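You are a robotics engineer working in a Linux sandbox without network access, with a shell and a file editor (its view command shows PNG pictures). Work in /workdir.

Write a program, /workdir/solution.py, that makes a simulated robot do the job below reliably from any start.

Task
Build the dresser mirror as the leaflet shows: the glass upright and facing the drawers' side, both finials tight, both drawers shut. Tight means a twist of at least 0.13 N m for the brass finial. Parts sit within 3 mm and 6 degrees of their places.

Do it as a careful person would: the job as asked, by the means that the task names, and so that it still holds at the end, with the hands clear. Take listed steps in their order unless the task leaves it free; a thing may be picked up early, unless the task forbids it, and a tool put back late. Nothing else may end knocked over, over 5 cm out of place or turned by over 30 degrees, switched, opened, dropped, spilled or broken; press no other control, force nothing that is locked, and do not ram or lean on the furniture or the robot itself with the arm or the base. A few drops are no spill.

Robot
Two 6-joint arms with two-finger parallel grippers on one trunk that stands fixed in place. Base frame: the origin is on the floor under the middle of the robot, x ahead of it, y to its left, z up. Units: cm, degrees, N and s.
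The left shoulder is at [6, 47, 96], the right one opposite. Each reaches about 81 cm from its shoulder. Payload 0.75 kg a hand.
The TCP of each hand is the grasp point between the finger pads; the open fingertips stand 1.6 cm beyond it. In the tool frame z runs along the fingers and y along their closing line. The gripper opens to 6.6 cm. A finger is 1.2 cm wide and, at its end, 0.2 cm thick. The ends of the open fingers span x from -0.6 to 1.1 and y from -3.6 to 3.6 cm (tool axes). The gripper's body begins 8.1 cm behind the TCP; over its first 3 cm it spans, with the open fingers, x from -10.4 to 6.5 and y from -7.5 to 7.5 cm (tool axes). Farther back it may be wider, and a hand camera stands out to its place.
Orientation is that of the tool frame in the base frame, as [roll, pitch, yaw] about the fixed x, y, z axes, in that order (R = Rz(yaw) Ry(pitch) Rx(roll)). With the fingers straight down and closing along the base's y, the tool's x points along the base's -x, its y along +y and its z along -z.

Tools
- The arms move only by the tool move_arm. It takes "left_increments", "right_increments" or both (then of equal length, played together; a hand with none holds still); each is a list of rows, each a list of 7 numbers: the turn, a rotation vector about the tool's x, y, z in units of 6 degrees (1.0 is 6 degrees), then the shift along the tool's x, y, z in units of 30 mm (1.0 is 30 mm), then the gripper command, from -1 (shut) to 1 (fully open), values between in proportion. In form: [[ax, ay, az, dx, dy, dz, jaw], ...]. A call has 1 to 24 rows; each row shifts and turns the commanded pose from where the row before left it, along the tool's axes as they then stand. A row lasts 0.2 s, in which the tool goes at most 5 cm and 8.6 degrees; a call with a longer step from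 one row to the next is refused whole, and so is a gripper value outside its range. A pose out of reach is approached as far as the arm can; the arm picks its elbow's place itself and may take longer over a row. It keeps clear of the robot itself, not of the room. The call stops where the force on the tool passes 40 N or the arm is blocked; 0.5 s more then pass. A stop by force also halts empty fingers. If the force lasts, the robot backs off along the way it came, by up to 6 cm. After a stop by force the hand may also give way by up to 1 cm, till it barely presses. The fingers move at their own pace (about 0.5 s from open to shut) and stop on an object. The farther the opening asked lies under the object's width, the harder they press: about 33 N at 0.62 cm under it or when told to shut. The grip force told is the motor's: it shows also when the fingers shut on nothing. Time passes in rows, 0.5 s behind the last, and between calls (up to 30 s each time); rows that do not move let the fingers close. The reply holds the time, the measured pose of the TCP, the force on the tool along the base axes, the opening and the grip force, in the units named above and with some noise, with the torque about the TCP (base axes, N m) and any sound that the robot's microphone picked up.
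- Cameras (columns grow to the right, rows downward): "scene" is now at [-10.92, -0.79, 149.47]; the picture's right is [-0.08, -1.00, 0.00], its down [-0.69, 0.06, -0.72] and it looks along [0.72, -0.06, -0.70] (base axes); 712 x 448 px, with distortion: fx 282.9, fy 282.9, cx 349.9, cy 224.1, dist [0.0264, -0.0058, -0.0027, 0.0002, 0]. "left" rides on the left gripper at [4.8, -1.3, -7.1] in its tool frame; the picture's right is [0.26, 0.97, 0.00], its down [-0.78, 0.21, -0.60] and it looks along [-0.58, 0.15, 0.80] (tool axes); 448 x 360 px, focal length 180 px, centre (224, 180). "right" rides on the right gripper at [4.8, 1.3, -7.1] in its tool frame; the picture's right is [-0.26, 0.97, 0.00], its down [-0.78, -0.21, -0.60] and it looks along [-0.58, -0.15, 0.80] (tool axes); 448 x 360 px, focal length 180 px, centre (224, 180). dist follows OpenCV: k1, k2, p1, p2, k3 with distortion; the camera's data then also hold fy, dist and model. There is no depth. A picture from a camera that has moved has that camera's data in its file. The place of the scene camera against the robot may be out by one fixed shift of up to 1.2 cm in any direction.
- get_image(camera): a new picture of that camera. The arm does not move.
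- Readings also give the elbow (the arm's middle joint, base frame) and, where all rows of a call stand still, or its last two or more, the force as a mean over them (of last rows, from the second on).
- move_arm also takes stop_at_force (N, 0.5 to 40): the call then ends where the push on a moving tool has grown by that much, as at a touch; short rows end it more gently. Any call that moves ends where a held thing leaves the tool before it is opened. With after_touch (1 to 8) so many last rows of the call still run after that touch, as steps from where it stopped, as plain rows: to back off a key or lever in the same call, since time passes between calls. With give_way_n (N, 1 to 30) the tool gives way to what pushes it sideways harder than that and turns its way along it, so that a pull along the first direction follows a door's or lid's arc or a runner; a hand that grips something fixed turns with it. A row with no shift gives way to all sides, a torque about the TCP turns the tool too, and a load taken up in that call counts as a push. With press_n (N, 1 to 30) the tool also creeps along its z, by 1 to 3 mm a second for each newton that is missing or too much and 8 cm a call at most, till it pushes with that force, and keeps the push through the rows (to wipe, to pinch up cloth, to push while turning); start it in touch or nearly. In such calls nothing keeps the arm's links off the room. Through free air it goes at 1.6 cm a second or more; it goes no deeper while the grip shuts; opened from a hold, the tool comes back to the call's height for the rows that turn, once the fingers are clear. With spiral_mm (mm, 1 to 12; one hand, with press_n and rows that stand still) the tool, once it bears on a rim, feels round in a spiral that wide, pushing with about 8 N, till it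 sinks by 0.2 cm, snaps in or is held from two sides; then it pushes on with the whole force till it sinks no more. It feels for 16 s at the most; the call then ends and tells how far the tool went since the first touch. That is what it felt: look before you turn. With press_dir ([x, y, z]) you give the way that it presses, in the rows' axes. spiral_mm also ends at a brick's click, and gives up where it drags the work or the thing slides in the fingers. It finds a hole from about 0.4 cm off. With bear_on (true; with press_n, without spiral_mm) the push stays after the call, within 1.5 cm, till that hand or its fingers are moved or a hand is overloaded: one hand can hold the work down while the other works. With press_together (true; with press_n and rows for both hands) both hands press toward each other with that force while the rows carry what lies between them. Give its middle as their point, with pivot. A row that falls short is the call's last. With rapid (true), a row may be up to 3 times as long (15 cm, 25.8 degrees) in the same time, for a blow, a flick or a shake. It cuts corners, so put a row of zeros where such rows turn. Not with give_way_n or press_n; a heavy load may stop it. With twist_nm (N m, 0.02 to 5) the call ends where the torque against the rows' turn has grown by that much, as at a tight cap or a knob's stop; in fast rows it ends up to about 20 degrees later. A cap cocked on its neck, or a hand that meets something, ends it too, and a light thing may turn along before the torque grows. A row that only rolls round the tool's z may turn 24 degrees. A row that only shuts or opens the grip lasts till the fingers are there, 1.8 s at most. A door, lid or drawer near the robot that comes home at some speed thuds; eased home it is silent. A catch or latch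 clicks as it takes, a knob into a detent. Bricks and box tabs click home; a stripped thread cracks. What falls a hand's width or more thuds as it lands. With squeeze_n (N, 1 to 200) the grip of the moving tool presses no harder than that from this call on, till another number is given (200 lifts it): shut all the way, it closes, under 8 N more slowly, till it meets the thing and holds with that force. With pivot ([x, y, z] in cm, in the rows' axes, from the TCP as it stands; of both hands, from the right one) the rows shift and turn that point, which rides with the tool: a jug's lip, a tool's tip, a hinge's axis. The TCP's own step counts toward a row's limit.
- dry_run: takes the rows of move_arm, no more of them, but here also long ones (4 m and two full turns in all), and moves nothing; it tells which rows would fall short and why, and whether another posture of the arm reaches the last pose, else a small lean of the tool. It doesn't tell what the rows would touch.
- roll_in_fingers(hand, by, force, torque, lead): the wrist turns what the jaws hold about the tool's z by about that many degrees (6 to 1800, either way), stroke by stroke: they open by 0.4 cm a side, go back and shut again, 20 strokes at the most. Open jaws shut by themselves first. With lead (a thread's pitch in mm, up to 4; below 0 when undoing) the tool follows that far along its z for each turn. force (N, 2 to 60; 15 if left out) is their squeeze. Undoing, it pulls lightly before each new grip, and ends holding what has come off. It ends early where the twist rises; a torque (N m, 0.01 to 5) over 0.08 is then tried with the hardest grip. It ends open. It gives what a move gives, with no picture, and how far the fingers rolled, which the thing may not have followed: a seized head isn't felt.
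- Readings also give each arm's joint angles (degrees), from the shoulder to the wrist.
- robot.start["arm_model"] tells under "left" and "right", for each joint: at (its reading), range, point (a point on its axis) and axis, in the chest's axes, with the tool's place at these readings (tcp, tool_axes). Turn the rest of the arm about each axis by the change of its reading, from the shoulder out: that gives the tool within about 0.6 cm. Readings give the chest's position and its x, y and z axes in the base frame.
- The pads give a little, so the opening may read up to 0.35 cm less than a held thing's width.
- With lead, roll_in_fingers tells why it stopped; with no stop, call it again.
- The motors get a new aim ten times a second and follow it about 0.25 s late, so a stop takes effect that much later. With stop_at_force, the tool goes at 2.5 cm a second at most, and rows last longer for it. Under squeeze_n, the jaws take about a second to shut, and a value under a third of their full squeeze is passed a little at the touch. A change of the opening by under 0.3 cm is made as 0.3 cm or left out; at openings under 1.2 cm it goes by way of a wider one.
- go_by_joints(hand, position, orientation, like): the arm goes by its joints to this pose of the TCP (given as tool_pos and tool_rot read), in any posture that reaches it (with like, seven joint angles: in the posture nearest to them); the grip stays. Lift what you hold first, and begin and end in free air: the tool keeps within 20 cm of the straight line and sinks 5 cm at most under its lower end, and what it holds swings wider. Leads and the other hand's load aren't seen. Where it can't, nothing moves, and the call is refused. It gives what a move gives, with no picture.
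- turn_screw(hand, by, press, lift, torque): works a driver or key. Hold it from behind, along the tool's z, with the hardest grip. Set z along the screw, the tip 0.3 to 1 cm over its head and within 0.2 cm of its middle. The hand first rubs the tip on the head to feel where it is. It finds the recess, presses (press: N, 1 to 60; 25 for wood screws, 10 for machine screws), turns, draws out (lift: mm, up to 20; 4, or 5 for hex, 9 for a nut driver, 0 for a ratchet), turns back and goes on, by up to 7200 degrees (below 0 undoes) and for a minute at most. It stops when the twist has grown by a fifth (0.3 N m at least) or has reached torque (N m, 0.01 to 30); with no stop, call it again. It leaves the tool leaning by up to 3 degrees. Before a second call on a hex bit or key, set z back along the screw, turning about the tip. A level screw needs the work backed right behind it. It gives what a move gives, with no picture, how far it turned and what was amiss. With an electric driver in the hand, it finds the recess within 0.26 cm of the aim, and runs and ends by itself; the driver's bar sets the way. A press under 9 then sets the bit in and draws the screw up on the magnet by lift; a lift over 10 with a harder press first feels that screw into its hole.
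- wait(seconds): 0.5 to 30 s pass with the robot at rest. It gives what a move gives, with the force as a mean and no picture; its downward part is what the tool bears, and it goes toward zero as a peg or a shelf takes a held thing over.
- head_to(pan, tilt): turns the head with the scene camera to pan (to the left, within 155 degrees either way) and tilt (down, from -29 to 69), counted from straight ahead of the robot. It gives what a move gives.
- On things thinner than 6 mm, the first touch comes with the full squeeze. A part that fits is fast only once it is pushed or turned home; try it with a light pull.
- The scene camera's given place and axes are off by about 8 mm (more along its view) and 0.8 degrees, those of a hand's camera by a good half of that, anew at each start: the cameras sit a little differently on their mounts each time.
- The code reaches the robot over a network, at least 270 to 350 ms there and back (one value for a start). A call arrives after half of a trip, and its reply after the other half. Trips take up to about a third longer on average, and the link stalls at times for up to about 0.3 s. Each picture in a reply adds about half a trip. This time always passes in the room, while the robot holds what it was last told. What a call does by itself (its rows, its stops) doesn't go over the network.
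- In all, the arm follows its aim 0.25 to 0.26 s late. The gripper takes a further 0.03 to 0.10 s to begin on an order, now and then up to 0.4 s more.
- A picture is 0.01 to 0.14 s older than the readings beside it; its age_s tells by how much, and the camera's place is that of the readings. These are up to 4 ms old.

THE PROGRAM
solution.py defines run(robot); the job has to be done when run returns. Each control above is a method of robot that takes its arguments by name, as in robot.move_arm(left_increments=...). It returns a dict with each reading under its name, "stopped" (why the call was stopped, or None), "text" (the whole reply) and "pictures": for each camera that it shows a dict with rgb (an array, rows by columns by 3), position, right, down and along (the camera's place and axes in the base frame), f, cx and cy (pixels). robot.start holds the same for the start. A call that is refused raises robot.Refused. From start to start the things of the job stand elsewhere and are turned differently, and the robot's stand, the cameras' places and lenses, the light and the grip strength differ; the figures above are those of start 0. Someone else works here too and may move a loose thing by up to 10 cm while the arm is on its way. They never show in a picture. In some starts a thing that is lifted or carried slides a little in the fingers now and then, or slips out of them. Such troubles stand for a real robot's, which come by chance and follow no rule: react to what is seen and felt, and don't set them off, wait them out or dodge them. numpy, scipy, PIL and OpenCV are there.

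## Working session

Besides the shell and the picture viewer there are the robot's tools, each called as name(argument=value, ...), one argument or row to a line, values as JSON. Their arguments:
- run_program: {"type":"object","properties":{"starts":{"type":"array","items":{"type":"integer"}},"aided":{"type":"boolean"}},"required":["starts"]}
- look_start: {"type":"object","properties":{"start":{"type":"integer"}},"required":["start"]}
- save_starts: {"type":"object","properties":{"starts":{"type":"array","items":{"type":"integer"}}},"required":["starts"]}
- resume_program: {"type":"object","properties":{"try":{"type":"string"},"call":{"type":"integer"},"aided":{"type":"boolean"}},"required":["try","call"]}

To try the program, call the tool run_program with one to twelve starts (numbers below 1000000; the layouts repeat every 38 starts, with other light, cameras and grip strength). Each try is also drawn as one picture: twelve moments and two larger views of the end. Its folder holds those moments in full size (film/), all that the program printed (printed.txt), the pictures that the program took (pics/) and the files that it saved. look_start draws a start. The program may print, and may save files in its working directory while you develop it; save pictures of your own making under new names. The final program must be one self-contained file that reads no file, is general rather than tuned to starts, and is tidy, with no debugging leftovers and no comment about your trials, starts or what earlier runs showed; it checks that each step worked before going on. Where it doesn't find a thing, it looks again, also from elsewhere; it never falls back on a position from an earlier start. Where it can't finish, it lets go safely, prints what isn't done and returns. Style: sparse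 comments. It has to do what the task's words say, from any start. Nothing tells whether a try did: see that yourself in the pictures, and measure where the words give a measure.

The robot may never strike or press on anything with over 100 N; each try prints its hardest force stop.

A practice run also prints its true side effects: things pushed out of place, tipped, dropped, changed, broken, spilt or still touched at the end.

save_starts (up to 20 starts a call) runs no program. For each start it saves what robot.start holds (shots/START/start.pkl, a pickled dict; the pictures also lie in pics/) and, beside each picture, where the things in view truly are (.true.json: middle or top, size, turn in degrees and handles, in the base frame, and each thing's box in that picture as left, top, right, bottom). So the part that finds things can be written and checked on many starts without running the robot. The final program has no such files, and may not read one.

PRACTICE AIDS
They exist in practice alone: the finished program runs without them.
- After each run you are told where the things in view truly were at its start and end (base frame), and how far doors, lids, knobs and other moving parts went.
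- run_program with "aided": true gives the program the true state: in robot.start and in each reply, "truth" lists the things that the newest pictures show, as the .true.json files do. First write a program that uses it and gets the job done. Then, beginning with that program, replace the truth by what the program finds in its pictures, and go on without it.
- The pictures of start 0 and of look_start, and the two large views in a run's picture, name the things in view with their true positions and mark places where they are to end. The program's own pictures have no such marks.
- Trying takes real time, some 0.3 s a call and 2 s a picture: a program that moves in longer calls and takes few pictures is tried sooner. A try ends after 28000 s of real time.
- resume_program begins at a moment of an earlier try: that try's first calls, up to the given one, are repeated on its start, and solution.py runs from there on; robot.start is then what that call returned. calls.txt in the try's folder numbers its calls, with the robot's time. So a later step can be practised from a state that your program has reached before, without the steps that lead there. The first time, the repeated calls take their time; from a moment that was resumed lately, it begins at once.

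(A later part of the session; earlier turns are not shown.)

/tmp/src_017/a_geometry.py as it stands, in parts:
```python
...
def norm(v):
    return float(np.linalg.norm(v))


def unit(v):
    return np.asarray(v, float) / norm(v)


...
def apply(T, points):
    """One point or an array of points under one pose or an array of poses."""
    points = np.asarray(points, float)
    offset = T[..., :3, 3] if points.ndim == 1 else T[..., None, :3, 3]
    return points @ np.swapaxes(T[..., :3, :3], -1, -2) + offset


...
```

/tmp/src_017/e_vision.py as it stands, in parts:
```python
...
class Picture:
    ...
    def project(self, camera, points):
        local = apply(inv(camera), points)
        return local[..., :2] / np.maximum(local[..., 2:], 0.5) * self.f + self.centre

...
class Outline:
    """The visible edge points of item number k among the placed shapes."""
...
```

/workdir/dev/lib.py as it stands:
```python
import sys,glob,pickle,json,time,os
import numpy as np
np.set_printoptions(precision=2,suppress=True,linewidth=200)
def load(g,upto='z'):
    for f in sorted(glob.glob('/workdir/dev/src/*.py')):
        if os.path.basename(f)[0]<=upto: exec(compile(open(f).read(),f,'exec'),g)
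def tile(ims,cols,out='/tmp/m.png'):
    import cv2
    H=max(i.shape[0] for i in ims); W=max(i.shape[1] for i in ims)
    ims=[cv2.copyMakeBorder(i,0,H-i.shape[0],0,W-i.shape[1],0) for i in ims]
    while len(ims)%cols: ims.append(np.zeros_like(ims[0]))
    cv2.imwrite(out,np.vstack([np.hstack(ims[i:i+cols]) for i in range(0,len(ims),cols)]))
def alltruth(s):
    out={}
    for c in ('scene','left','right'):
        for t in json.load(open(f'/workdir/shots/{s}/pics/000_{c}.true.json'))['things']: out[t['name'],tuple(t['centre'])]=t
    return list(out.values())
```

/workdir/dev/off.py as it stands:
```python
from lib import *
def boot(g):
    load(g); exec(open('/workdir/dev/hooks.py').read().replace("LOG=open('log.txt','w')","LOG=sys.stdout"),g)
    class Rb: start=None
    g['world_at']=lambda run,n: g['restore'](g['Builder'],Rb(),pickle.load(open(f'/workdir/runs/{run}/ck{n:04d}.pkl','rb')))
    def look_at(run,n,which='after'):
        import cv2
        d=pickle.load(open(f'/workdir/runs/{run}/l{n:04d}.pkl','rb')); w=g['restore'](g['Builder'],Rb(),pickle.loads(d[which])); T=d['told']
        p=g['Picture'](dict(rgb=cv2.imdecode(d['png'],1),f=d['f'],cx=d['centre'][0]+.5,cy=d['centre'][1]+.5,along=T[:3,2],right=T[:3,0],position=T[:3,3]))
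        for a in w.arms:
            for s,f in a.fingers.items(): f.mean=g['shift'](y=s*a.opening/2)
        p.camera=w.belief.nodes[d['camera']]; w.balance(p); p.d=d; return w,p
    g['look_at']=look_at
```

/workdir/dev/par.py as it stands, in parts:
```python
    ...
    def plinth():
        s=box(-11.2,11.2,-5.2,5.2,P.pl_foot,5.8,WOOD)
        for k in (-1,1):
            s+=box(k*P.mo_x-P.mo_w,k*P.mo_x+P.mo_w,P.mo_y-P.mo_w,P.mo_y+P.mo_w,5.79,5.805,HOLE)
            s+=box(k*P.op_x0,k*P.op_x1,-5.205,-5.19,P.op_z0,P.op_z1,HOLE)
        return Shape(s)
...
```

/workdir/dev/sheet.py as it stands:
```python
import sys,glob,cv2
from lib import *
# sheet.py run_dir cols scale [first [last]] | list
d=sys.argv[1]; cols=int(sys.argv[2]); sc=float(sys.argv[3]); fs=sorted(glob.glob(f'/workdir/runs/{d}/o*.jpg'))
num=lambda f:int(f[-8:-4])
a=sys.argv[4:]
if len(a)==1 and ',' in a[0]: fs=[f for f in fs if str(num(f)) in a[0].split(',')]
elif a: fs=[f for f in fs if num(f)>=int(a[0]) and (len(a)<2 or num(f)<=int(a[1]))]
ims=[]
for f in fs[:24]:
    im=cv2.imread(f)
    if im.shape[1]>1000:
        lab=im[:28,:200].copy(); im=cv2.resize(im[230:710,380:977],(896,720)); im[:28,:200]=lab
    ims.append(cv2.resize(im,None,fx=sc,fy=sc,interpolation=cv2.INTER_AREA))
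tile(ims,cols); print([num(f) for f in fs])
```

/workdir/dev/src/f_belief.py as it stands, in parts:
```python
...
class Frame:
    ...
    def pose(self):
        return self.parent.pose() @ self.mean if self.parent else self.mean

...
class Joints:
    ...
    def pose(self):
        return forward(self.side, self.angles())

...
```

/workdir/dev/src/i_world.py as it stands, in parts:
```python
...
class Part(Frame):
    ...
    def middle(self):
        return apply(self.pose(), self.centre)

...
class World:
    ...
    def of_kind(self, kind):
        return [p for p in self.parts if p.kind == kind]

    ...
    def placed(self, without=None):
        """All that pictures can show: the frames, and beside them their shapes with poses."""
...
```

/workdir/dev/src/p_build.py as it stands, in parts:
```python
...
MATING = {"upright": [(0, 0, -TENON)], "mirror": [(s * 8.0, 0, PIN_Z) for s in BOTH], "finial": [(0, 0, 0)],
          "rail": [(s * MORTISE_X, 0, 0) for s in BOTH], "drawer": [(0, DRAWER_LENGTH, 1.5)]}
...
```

```bash
cd /workdir/dev; ./lg 018_start2 146 236 "  mv \|CHECK\|look" 130 | awk '/lined/{l=$0;next}{if(l)print l; l=""; print}' | tr -s ' ' | head -40; python3 sheet.py 018_start2 3 0.66 151,154,157,158,161,165,169,173,174,178,181,184,185,186,187
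```

```text
[146] jaw l 0.0 -> 1.92 33.0 [42.78 31.45 77.31]
[149] sits [ 0.01 -0.02 -0.02] Support(share=np.float64(0.9883645765998706), amount=np.float64(154.7), merit=np.float32(163.2045
[152] sits [ 0.01 -0.02 -0.01] Support(share=np.float64(0.9716312056737588), amount=np.float64(155.1), merit=np.float32(133.9448
[163] lined [[-0.0, 0.04, 0.01]]
[164] felt [[0.27, 0.13, 1.92]]
[166] misfit [[0.18, 0.09, 1.94]]
[175] lined [[0.03, 0.0, 0.03]]
[176] felt [[0.19, 0.08, 1.98]]
[178] misfit [[0.04, 0.05, 2.02]]
[187] lined [[-0.04, 0.04, -0.1]]
[188] felt [[0.15, -0.01, 1.64]]
[190] misfit [[0.19, 0.04, 1.88]]
[197] lined [[-0.02, -0.03, -0.12]]
[198] felt [[0.19, 0.17, 1.88]]
[200] misfit [[0.09, 0.14, 1.92]]
[209] lined [[-0.01, -0.01, -0.03]]
[210] felt [[0.22, -0.15, 1.81]]
[212] misfit [[0.15, -0.17, 1.91]]
[225] lined [[0.05, 0.06, -0.01]]
[226] felt [[0.31, 0.1, 1.95]]
[228] misfit [[0.08, 0.07, 1.98]]
[233] lined [[-0.03, 0.03, -0.04]]
[234] felt [[0.17, 0.05, 1.86]]
[236] misfit [[0.29, 0.14, 1.97]]
[236] TROUBLE the upright does not go into its place
[154, 157, 165, 173, 178, 184, 185]
```

View /tmp/m.png

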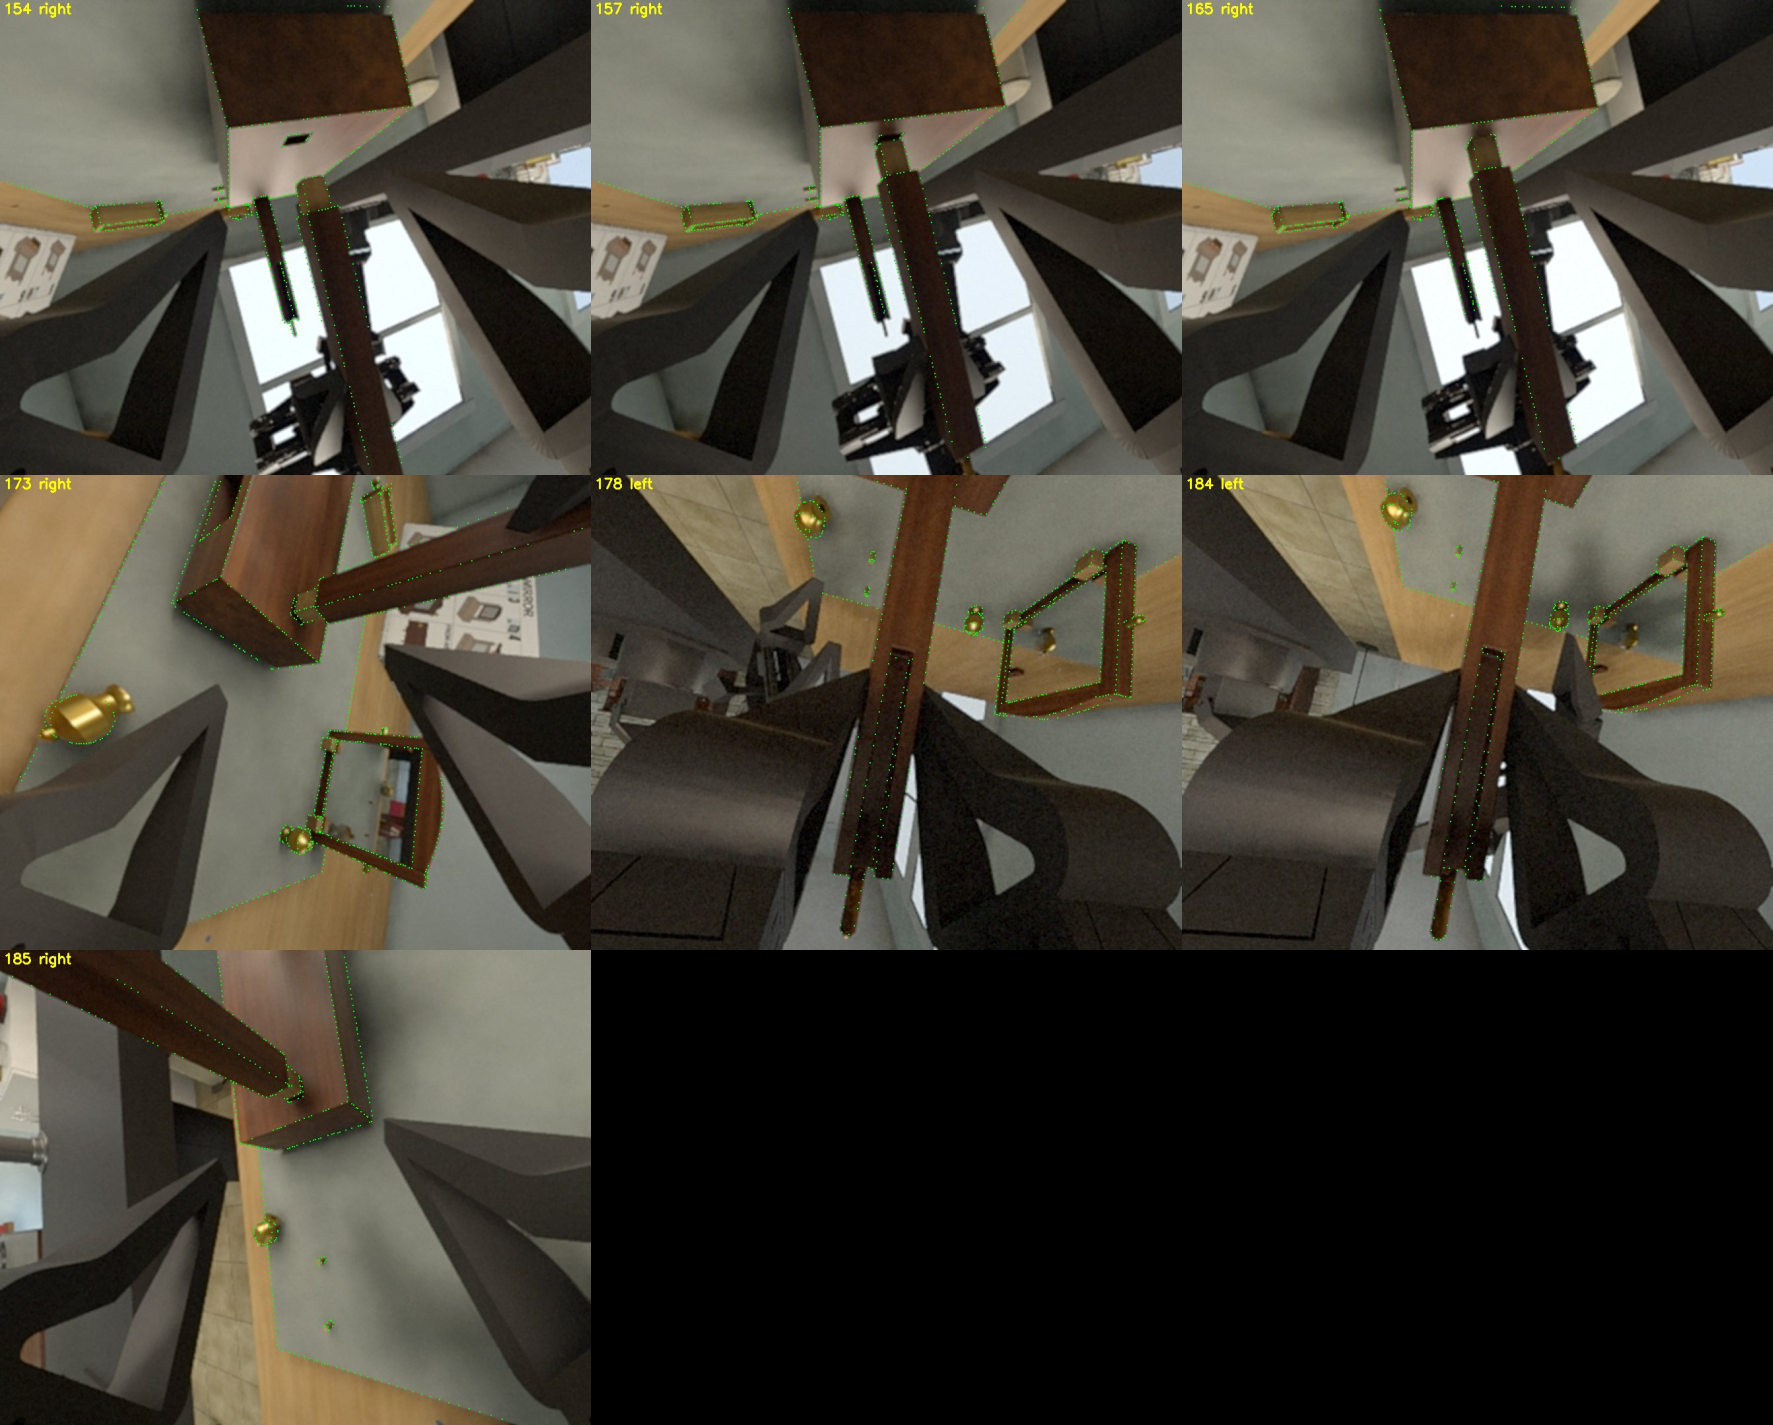

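```bash
cd /workdir/dev; cat > zoom.py <<'E'
import sys; sys.path.insert(0,'/workdir/dev')
from off import *
boot(globals())
# zoom.py run half_cm what n,n,...   what: held | kind
run,half,what=sys.argv[1],float(sys.argv[2]),sys.argv[3]; ims=[]
for n in map(int,sys.argv[4].split(',')):
    try: w,p=look_at(run,n)
    except FileNotFoundError: continue
    C=p.camera.pose()
    if what=='held': part=[a.held for a in w.arms if a.held][0]; pt=apply(part.pose(),MATING[part.kind][0])
    else: part=min([q for q in w.of_kind(what) if q.known],key=lambda q:norm(q.middle()-C[:3,3])); pt=part.middle()
    c=p.project(C,pt); r=half*p.f/norm(pt-C[:3,3]); k=150/r
    M=np.array([[k,0,150-k*c[0]],[0,k,150-k*c[1]]]); im=cv2.warpAffine((255*(p.rgb[...,::-1]/255.)**.6).astype('u1'),M,(300,300),flags=cv2.INTER_CUBIC)
    frames,items=w.placed()
    for i,f in enumerate(frames):
        if isinstance(f,Part):
            o=Outline(p,C,items,i)
            if len(o.points):
                for u,v in p.project(C,apply(f.pose(),o.points))@M[:,:2].T+M[:,2]: cv2.circle(im,(int(u),int(v)),1,(0,255,0),-1)
    g=w.plinth.pose()[:3,:3].T@unit(pt-C[:3,3]); cv2.putText(im,f"{n} {np.round(g,1)}",(3,14),0,.45,(0,255,255),1); ims.append(im)
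tile(ims,min(len(ims),int(sys.argv[5]) if len(sys.argv)>5 else 5))
E
OMP_NUM_THREADS=1 python3 zoom.py 018_start2 2.2 held 157,165,173,177,185,189,199,211,227,235; ./lg 018_start2 158 176 "look\|CHECK" 150 | tr -s ' '
```

```text
[158] mv l 12 at [40.2 -7.9 94.3] miss [ 0.01 -0.09 0.13 -0.29 -0.07 -0.12] F [0.9, -1.0, 2.9] w 1.92
[158] lined [[0.16, 0.02, 0.13]]
[159] mv l 12 at [40.1 -7.8 94.2] miss [-0.06 0.04 0.04 0.02 0.05 -0.06] F [0.1, -0.7, 3.0] w 1.92
[159] lined [[-0.04, -0.07, 0.04]]
[160] mv l 12 at [40.3 -7.9 94.3] miss [ 0.1 -0.04 0.14 -0.11 -0.22 0.11] F [2.9, -3.3, 2.7] w 1.92
[160] lined [[0.07, 0.15, 0.15]]
[161] mv l 12 at [40.2 -7.9 94.2] miss [ 0.06 -0.1 0.1 0. -0.01 0.08] F [2.1, -2.4, 2.6] w 1.92
[161] lined [[0.1, 0.06, 0.1]]
[162] mv l 12 at [40.2 -7.9 94.2] miss [ 0.04 -0.06 0.09 -0.09 -0. 0.1 ] F [2.8, -2.3, 3.7] w 1.92
[162] lined [[0.08, 0.04, 0.09]]
[163] mv l 12 at [40.2 -7.8 94.1] miss [ 0.08 0.02 0.01 -0.07 0.21 0. ] F [3.2, -3.0, 4.1] w 1.92
[163] lined [[-0.0, 0.04, 0.01]]
[164] mv l 6 at [40.3 -7.9 93.6] miss [ 0.15 -0.1 0.62 -0.72 0.11 0.38] F [3.2, -3.9, 8.3] w 1.92
[164] felt [[0.27, 0.13, 1.92]]
[166] misfit [[0.18, 0.09, 1.94]]
[167] mv l 3 at [40.2 -7.8 95. ] miss [ 0.02 0.01 -0.13 -0.04 0.03 0.09] F [0.0, 1.2, -5.3] w 1.92
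[169] mv r 24 at [ 35.4 -17.5 86.8] miss [ 0.03 -0.04 0.01 0.01 0.04 -0.16] F [1.8, 0.3, 3.5] w 6.6
[171] mv l 11 at [40.1 -7.9 94.1] miss [-0.01 -0.05 -0.05 -0.01 0.27 -0.05] F [1.6, -1.3, 2.2] w 1.92
[173] lined [[0.06, -0.17, -0.1]]
[174] mv l 12 at [40.2 -7.9 94.1] miss [ 0.02 -0.01 -0.01 0.06 -0.22 -0.12] F [0.3, -0.3, 2.4] w 1.92
[174] lined [[0.0, 0.07, -0.01]]
[175] mv l 12 at [40.1 -7.9 94.1] miss [-0.04 0. 0.03 -0.12 -0.19 0. ] F [2.7, -3.7, 3.4] w 1.92
[175] lined [[0.03, 0.0, 0.03]]
[176] mv l 6 at [40.2 -7.9 93.5] miss [ 0.06 -0.04 0.67 -0.66 -0.07 0.15] F [1.7, -0.9, 7.2] w 1.92
[176] felt [[0.19, 0.08, 1.98]]
```

View /tmp/m.png

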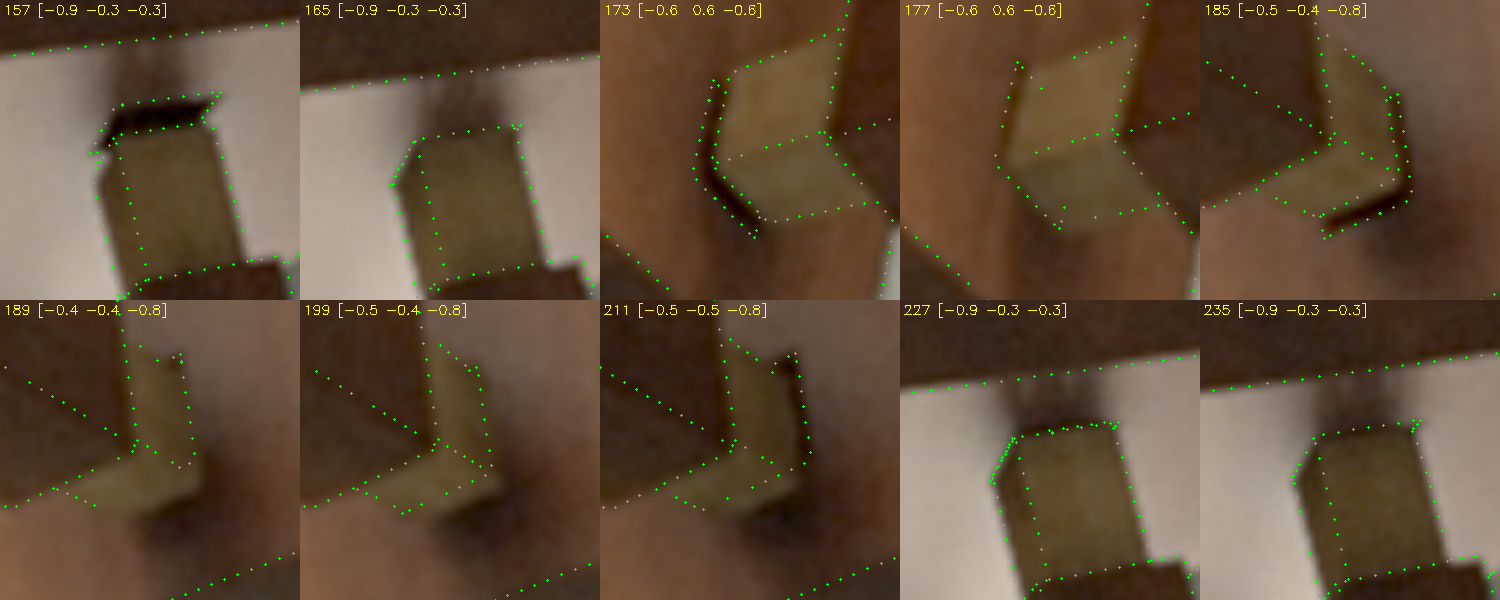

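```bash
cd /workdir/dev; ./lg 018_start13 172 186 "CHECK" 190 | tr -s ' ' | grep -v "look"; echo; ./lg 018_start20 203 216 "CHECK" 200 | tr -s ' '; python3 sheet.py 018_start13 3 0.55 177,178,180,181,183,184; cp /tmp/m.png /tmp/m1.png;  python3 sheet.py 018_start20 3 0.55 200 216; python3 -c "
import cv2,numpy as np; a=cv2.imread('/tmp/m1.png'); b=cv2.imread('/tmp/m.png'); cv2.imwrite('/tmp/m.png',np.vstack([a,b[:792]]))"
```

```text
[172] lined [[-0.05, -0.01, -0.14], [-0.05, -0.02, -0.2]]
[173] mv r 12 at [ 41.7 -4.6 104.4] miss [-0.04 -0.01 -0.08 -0.01 -0.03 -0.02] F [12.8, 11.1, 2.4] w 1.36
[173] lined [[0.01, -0.03, -0.08], [0.01, -0.04, -0.08]]
[174] mv r 7 at [ 41.8 -4.6 103.3] miss [ 0.02 0.04 0.18 0.21 -0.1 -0.19] F [11.0, 9.4, 1.4] w 1.36
[174] felt [[-0.07, 0.06, 7.29], [-0.07, 0.01, 7.23]]
[176] misfit [[-0.11, -0.01, 7.38], [-0.11, -0.01, 7.23]]
[177] mv r 20 at [41.8 -4.4 96.1] miss [ 0.12 0.08 0.34 0.36 -0. -0.12] F [1.1, 1.4, 4.0] w 1.36
[177] felt [[-0.24, 0.13, 0.19], [-0.24, 0.1, 0.09]]
[179] misfit [[-0.31, 0.01, 0.43], [-0.31, 0.06, 0.14]]
[180] mv r 4 at [41.9 -4.2 96.1] miss [ 0.2 0.01 0.9 0.81 -0.32 -0.07] F [0.3, -2.7, 10.3] w 1.36
[180] felt [[-0.42, 0.27, 0.32], [-0.42, 0.25, 0.1]]
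[182] misfit [[-0.46, 0.3, 0.6], [-0.47, 0.37, -0.12]]
[183] mv r 5 at [42.4 -4.2 96. ] miss [ 0.37 -0.24 1.4 1.02 -0.71 -0.26] F [-2.4, -8.6, 12.4] w 1.36
[183] felt [[-0.35, 0.81, 0.35], [-0.35, 0.75, 0.06]]
[185] misfit [[-1.99, 0.64, 1.23], [-2.02, 0.52, 0.3]]
[185] TROUBLE the mirror does not go all the way down
[186] mv r 10 at [53.9 -9.7 91.8] miss [ 0.08 -0.17 -0.2 0.01 0.3 0.12] F [-4.0, -2.6, 0.6] w 1.36

[203] mv l 7 at [42.2 -2.5 94.9] miss [-0.02 -0.05 -0.27 -0.17 0.1 0.08] F [8.1, -9.2, -1.5] w 4.42
[204] look left boa:1.00/122 pli:1.00/59 mir:0.93/275 upr:0.96/151 rai:1.00/169 fin:0.99/45 fin:0.98/45 pli err[0.4 0. 0.1] t0
[205] look right boa:0.95/244 pli:0.75/152 mir:0.90/290 upr:1.00/79 upr:0.98/135 rai:1.00/213 dra:1.00/10 fin:0.92/12 fin:0.95/55 pli err[0.4 0. 0.1] t0
[205] released [-0.02 0.01 0.01 0. -0.01 -0.08]
[205] plan mirror right 350 cost 2.5 take 2.5 direct
[206] mv l 21 at [ 32. 49.2 108.5] miss [ 0.06 -0.05 -0.1 0.02 -0.06 -0.03] F [8.0, -0.6, 2.3] w 4.42
[207] mv r 15 at [ 63.5 -16.6 90.9] miss [-0.01 0.05 0.21 0.06 -0.47 -0.12] F [2.8, 0.6, 2.5] w 4.09
[208] look right boa:0.98/409 pli:0.73/203 mir:0.92/213 upr:0.97/99 upr:0.82/46 rai:0.99/76 dra:0.87/57 dra:0.73/26 pli err[ 0.4 -0. 0.2] t0
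[209] mv r 12 at [ 63.8 -14.3 89.3] miss [-0. -0.01 -0.02 0.28 0.37 0.06] F [-14.7, -4.9, 2.7] w 4.09
[210] look right boa:0.98/390 pli:0.73/188 mir:0.95/190 upr:0.95/86 upr:0.95/32 rai:0.98/63 dra:0.90/55 dra:0.75/28 pli err[ 0.4 -0. 0.2] t0
[210] near [-0.05 -0.01 0.05]
[211] mv r 6 at [ 64.1 -12.4 88.1] miss [-0.01 0.05 -0.09 -0.35 -0.21 -0.21] F [-15.5, -5.9, 2.0] w 4.09
[211] reached [-0.06 -0.02 0.09]
[212] jaw r 0.0 -> 1.48 33.0 [ 64.02 -12.35 88.14]
[214] mv r 5 at [ 63.5 -12.3 88.5] miss [-0.47 -0. -3.6 -2. 1.27 1.17] F [8.3, 3.6, -14.9] w 1.43
[215] look right boa:0.97/282 pli:0.71/218 mir:0.85/128 upr:0.99/71 upr:0.96/24 rai:0.98/76 dra:0.96/27 mir err[ 0.5 -0.1 0.2] t2 pli err[ 0.4 -0. 0.2] t0
[215] sits [ 0.08 0.06 -0.11] Support(share=np.float64(0.8469945355191257), amount=np.float64(128.1), merit=np.float32(88.163666))
[216] move_arm | stopped in row 4 (right hand): the force on the tool passed its limit at 40 N (the readings are from after the stop); the commanded pose is now the measured one 
[216] TROUBLE the right arm was stopped in row 4 (right hand): the force on the tool passed its limit at 40 N (the readings are from after the stop)
[178, 181, 184]
[200, 204, 205, 208, 210, 215]
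```

View /tmp/m.png

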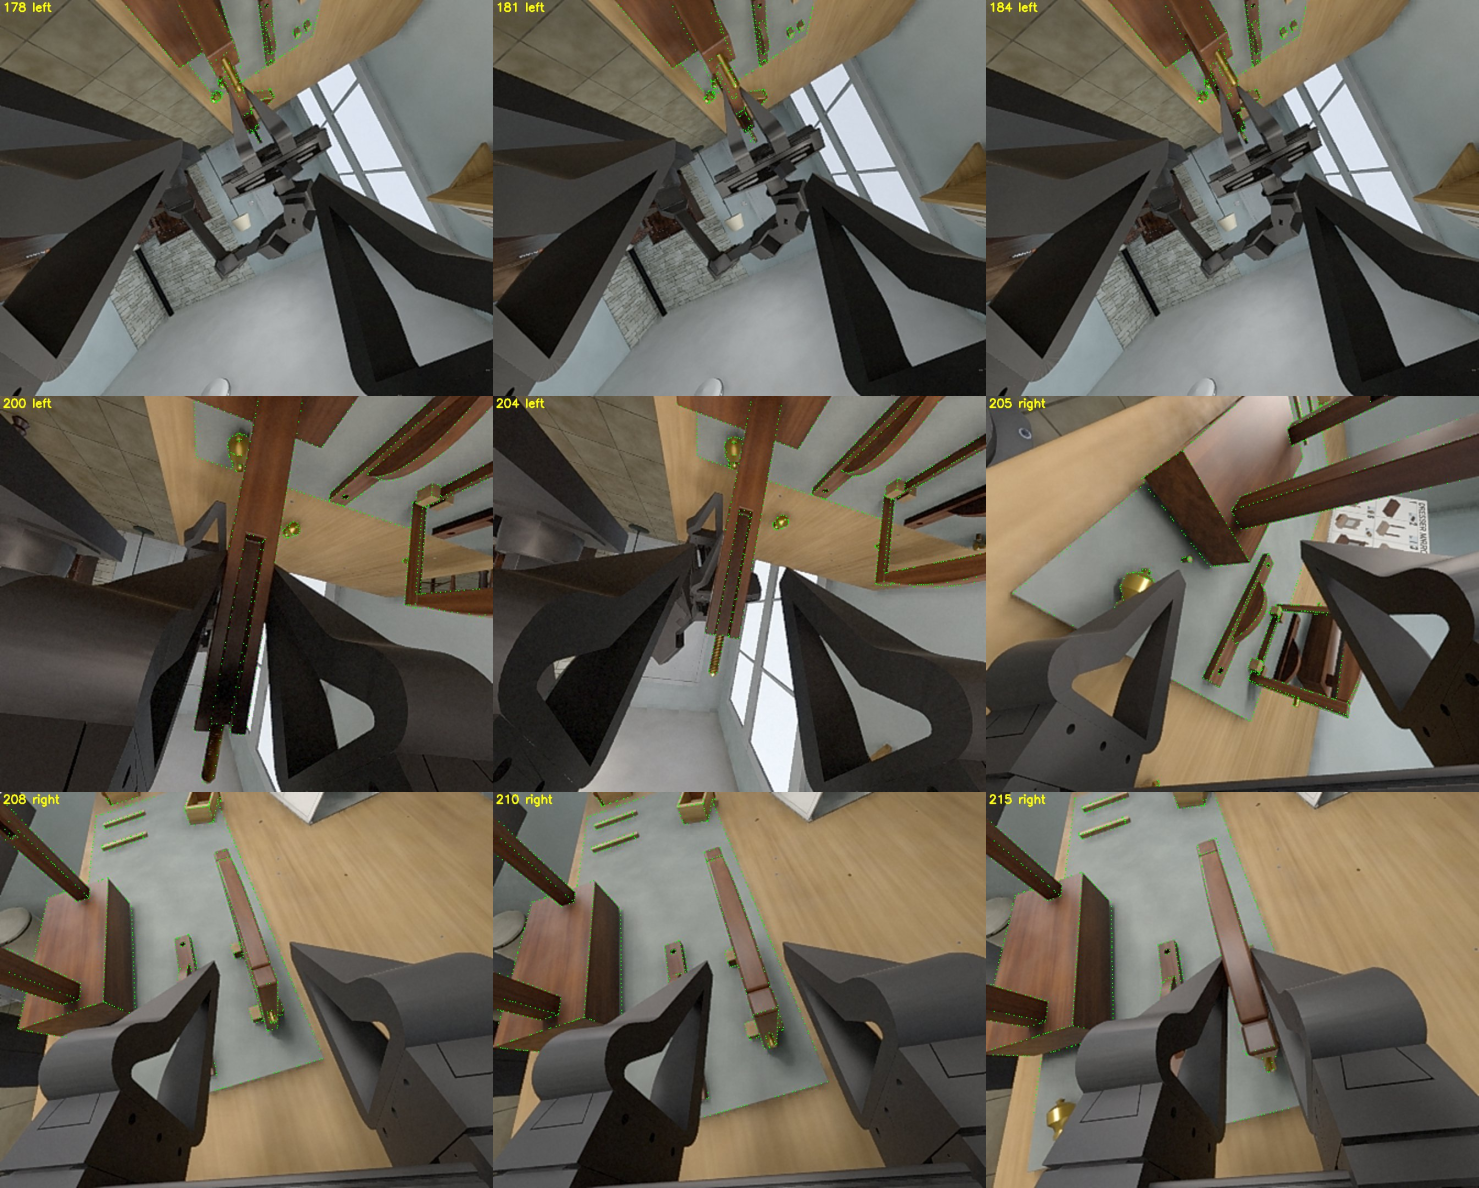

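```bash
cd /workdir/dev; ./lg 018_start26 5 72 "CHECK\|  mv\|look\|near" 170 | tr -s ' ' | grep -v "find [pmurd]" | head -30; ./lg 018_start20 52 72 "CHECK\|  mv\|look" 170 | tr -s ' '; ./lg 018_start2 262 268 "CHECK\|  mv\|look" 170 | tr -s ' ' | head -4; OMP_NUM_THREADS=1 python3 zoom.py 018_start26 4 finial $(ls ../runs/018_start26/l00[2-7]*.pkl | sed 's/.*l0*\([0-9]*\).pkl/\1/' | awk '$1>=27 && $1<=70' | head -15 | paste -sd,)
```

```text
[13] find finial False [(18, 0.77), (16, 0.83), (13, 0.76)] [52.47 7.02 76.79] 1.7s
[13] find finial False [(14, 0.78), (14, 0.84), (13, 0.77)] [52.47 7.02 76.79] 1.7s
[13] find finial True [(14, 0.81), (11, 0.78), (10, 0.78)] [36.78 -2.35 76.09] fin err[ 0.1 0. -0. ] t90 1.6s
[13] find finial True [(13, 0.8), (3, 0.67), (3, 0.63)] [43.11 -4.5 76.15] fin err[0. 0.1 0. ] t90 0.7s
[13] slide [-7.9 4.14 0. 3.12] [ 7. -11.5 0. 0. ] ['drawer', 'finial', 'finial'] [('left', np.int64(22), 45)]
[13] plan drawer right 0 cost 5.3 take 0.7 spot [ 46.27 -39.24 74.04]
[19] reached [0.06 0.07 0.03]
[20] jaw r 0.0 -> 0.28 32.8 [ 40.73 -16.77 77.86]
[23] sits [ 0.11 0.06 -0.3 ] Support(share=np.float64(0.9008894536213469), amount=np.float64(78.69999999999999), merit=np.float32(67.573265))
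[28] jaw r 2.2 -> 2.2 0.1 [ 48.8 -37.62 76.74]
[31] plan finial right 11 cost 5.4 take 0.2 spot [ 50.25 -48.17 75.16]
[33] find finial False [] [36.51 -2.52 76.11] 0.2s
[33] TROUBLE the finial is not where it was
[36] find finial False [(25, 0.78), (21, 0.74), (21, 0.9)] [36.52 -2.52 76.12] 1.4s
[36] find finial True [(24, 0.76), (24, 0.8), (22, 0.8)] [41.69 2.96 76.43] fin err[-0.4 -0.4 0.3] t90 1.5s
[36] slide [-8.02 4.09 0. 3.12] [ 7. -11.5 0. 0. ] ['finial', 'finial'] [('left', np.int64(22), 45)]
[36] plan finial right 2 cost 4.2 take 0.2 spot [ 37.18 -40.01 74. ]
[41] reached [0.02 0.02 0. ]
[42] jaw r 0.0 -> 3.33 33.5 [41.13 2.92 77.1 ]
[43] jaw r 4.6 -> 4.62 0.1 [41.14 2.93 77.09]
[45] TROUBLE the fingers missed the finial
[45] slide [-8.01 4.07 0. 3.12] [ 7. -11.5 0. 0. ] ['finial', 'finial'] [('left', np.int64(22), 45)]
[45] plan finial left 2 cost 4.6 take 0.6 spot [58.95 58.05 74.02]
[53] reached [-0.01 -0.1 0.03]
[54] jaw l 0.0 -> 3.74 33.1 [40.99 2.88 76.86]
[55] jaw l 4.6 -> 4.65 0.0 [41.05 2.9 76.88]
[57] TROUBLE the fingers missed the finial
[57] slide [-8.01 4.07 0. 3.12] [ 6.5 -11.5 0. 0. ] ['finial', 'finial'] [('left', np.int64(22), 45)]
[57] plan finial left 5 cost 4.8 take 0.8 spot [39.32 63.18 74.01]
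[63] reached [ 0.04 -0.07 0.01]
[55] near [-0.04 -0.01 -0. ]
[56] reached [ 0.1 0.08 -0.44]
[57] jaw l 0.0 -> 0.0 25.4 [58.22 26.77 82.11]
[58] jaw l 2.78 -> 2.81 0.0 [58.24 26.82 82.12]
[60] TROUBLE the fingers missed the plinth
[60] slide [ 0.05 5.04 0. -0. ] [ 14. -11.5 0. 0. ] [] [('left', np.int64(0), 26)]
[65] near [-0.04 -0.05 -0.14]
[66] reached [ 0.08 -0.01 -0.36]
[67] jaw l 0.0 -> 0.0 25.7 [57.84 26.89 82.05]
[68] jaw l 2.78 -> 2.81 0.0 [57.82 26.84 82.06]
[70] TROUBLE the fingers missed the plinth
[70] slide [0.01 5.05 0. 0. ] [ 14. -11.5 0. 0. ] [] [('left', np.int64(5), 26)]
[265] jaw l 4.4 -> 4.42 0.0 [45.03 19.26 76.85]
[268] plan upright left 207 cost 2.2 take 2.2 direct
[268] TROUBLE the left arm has no room
[268] plan upright left 207 cost 2.2 take 2.2 direct
```

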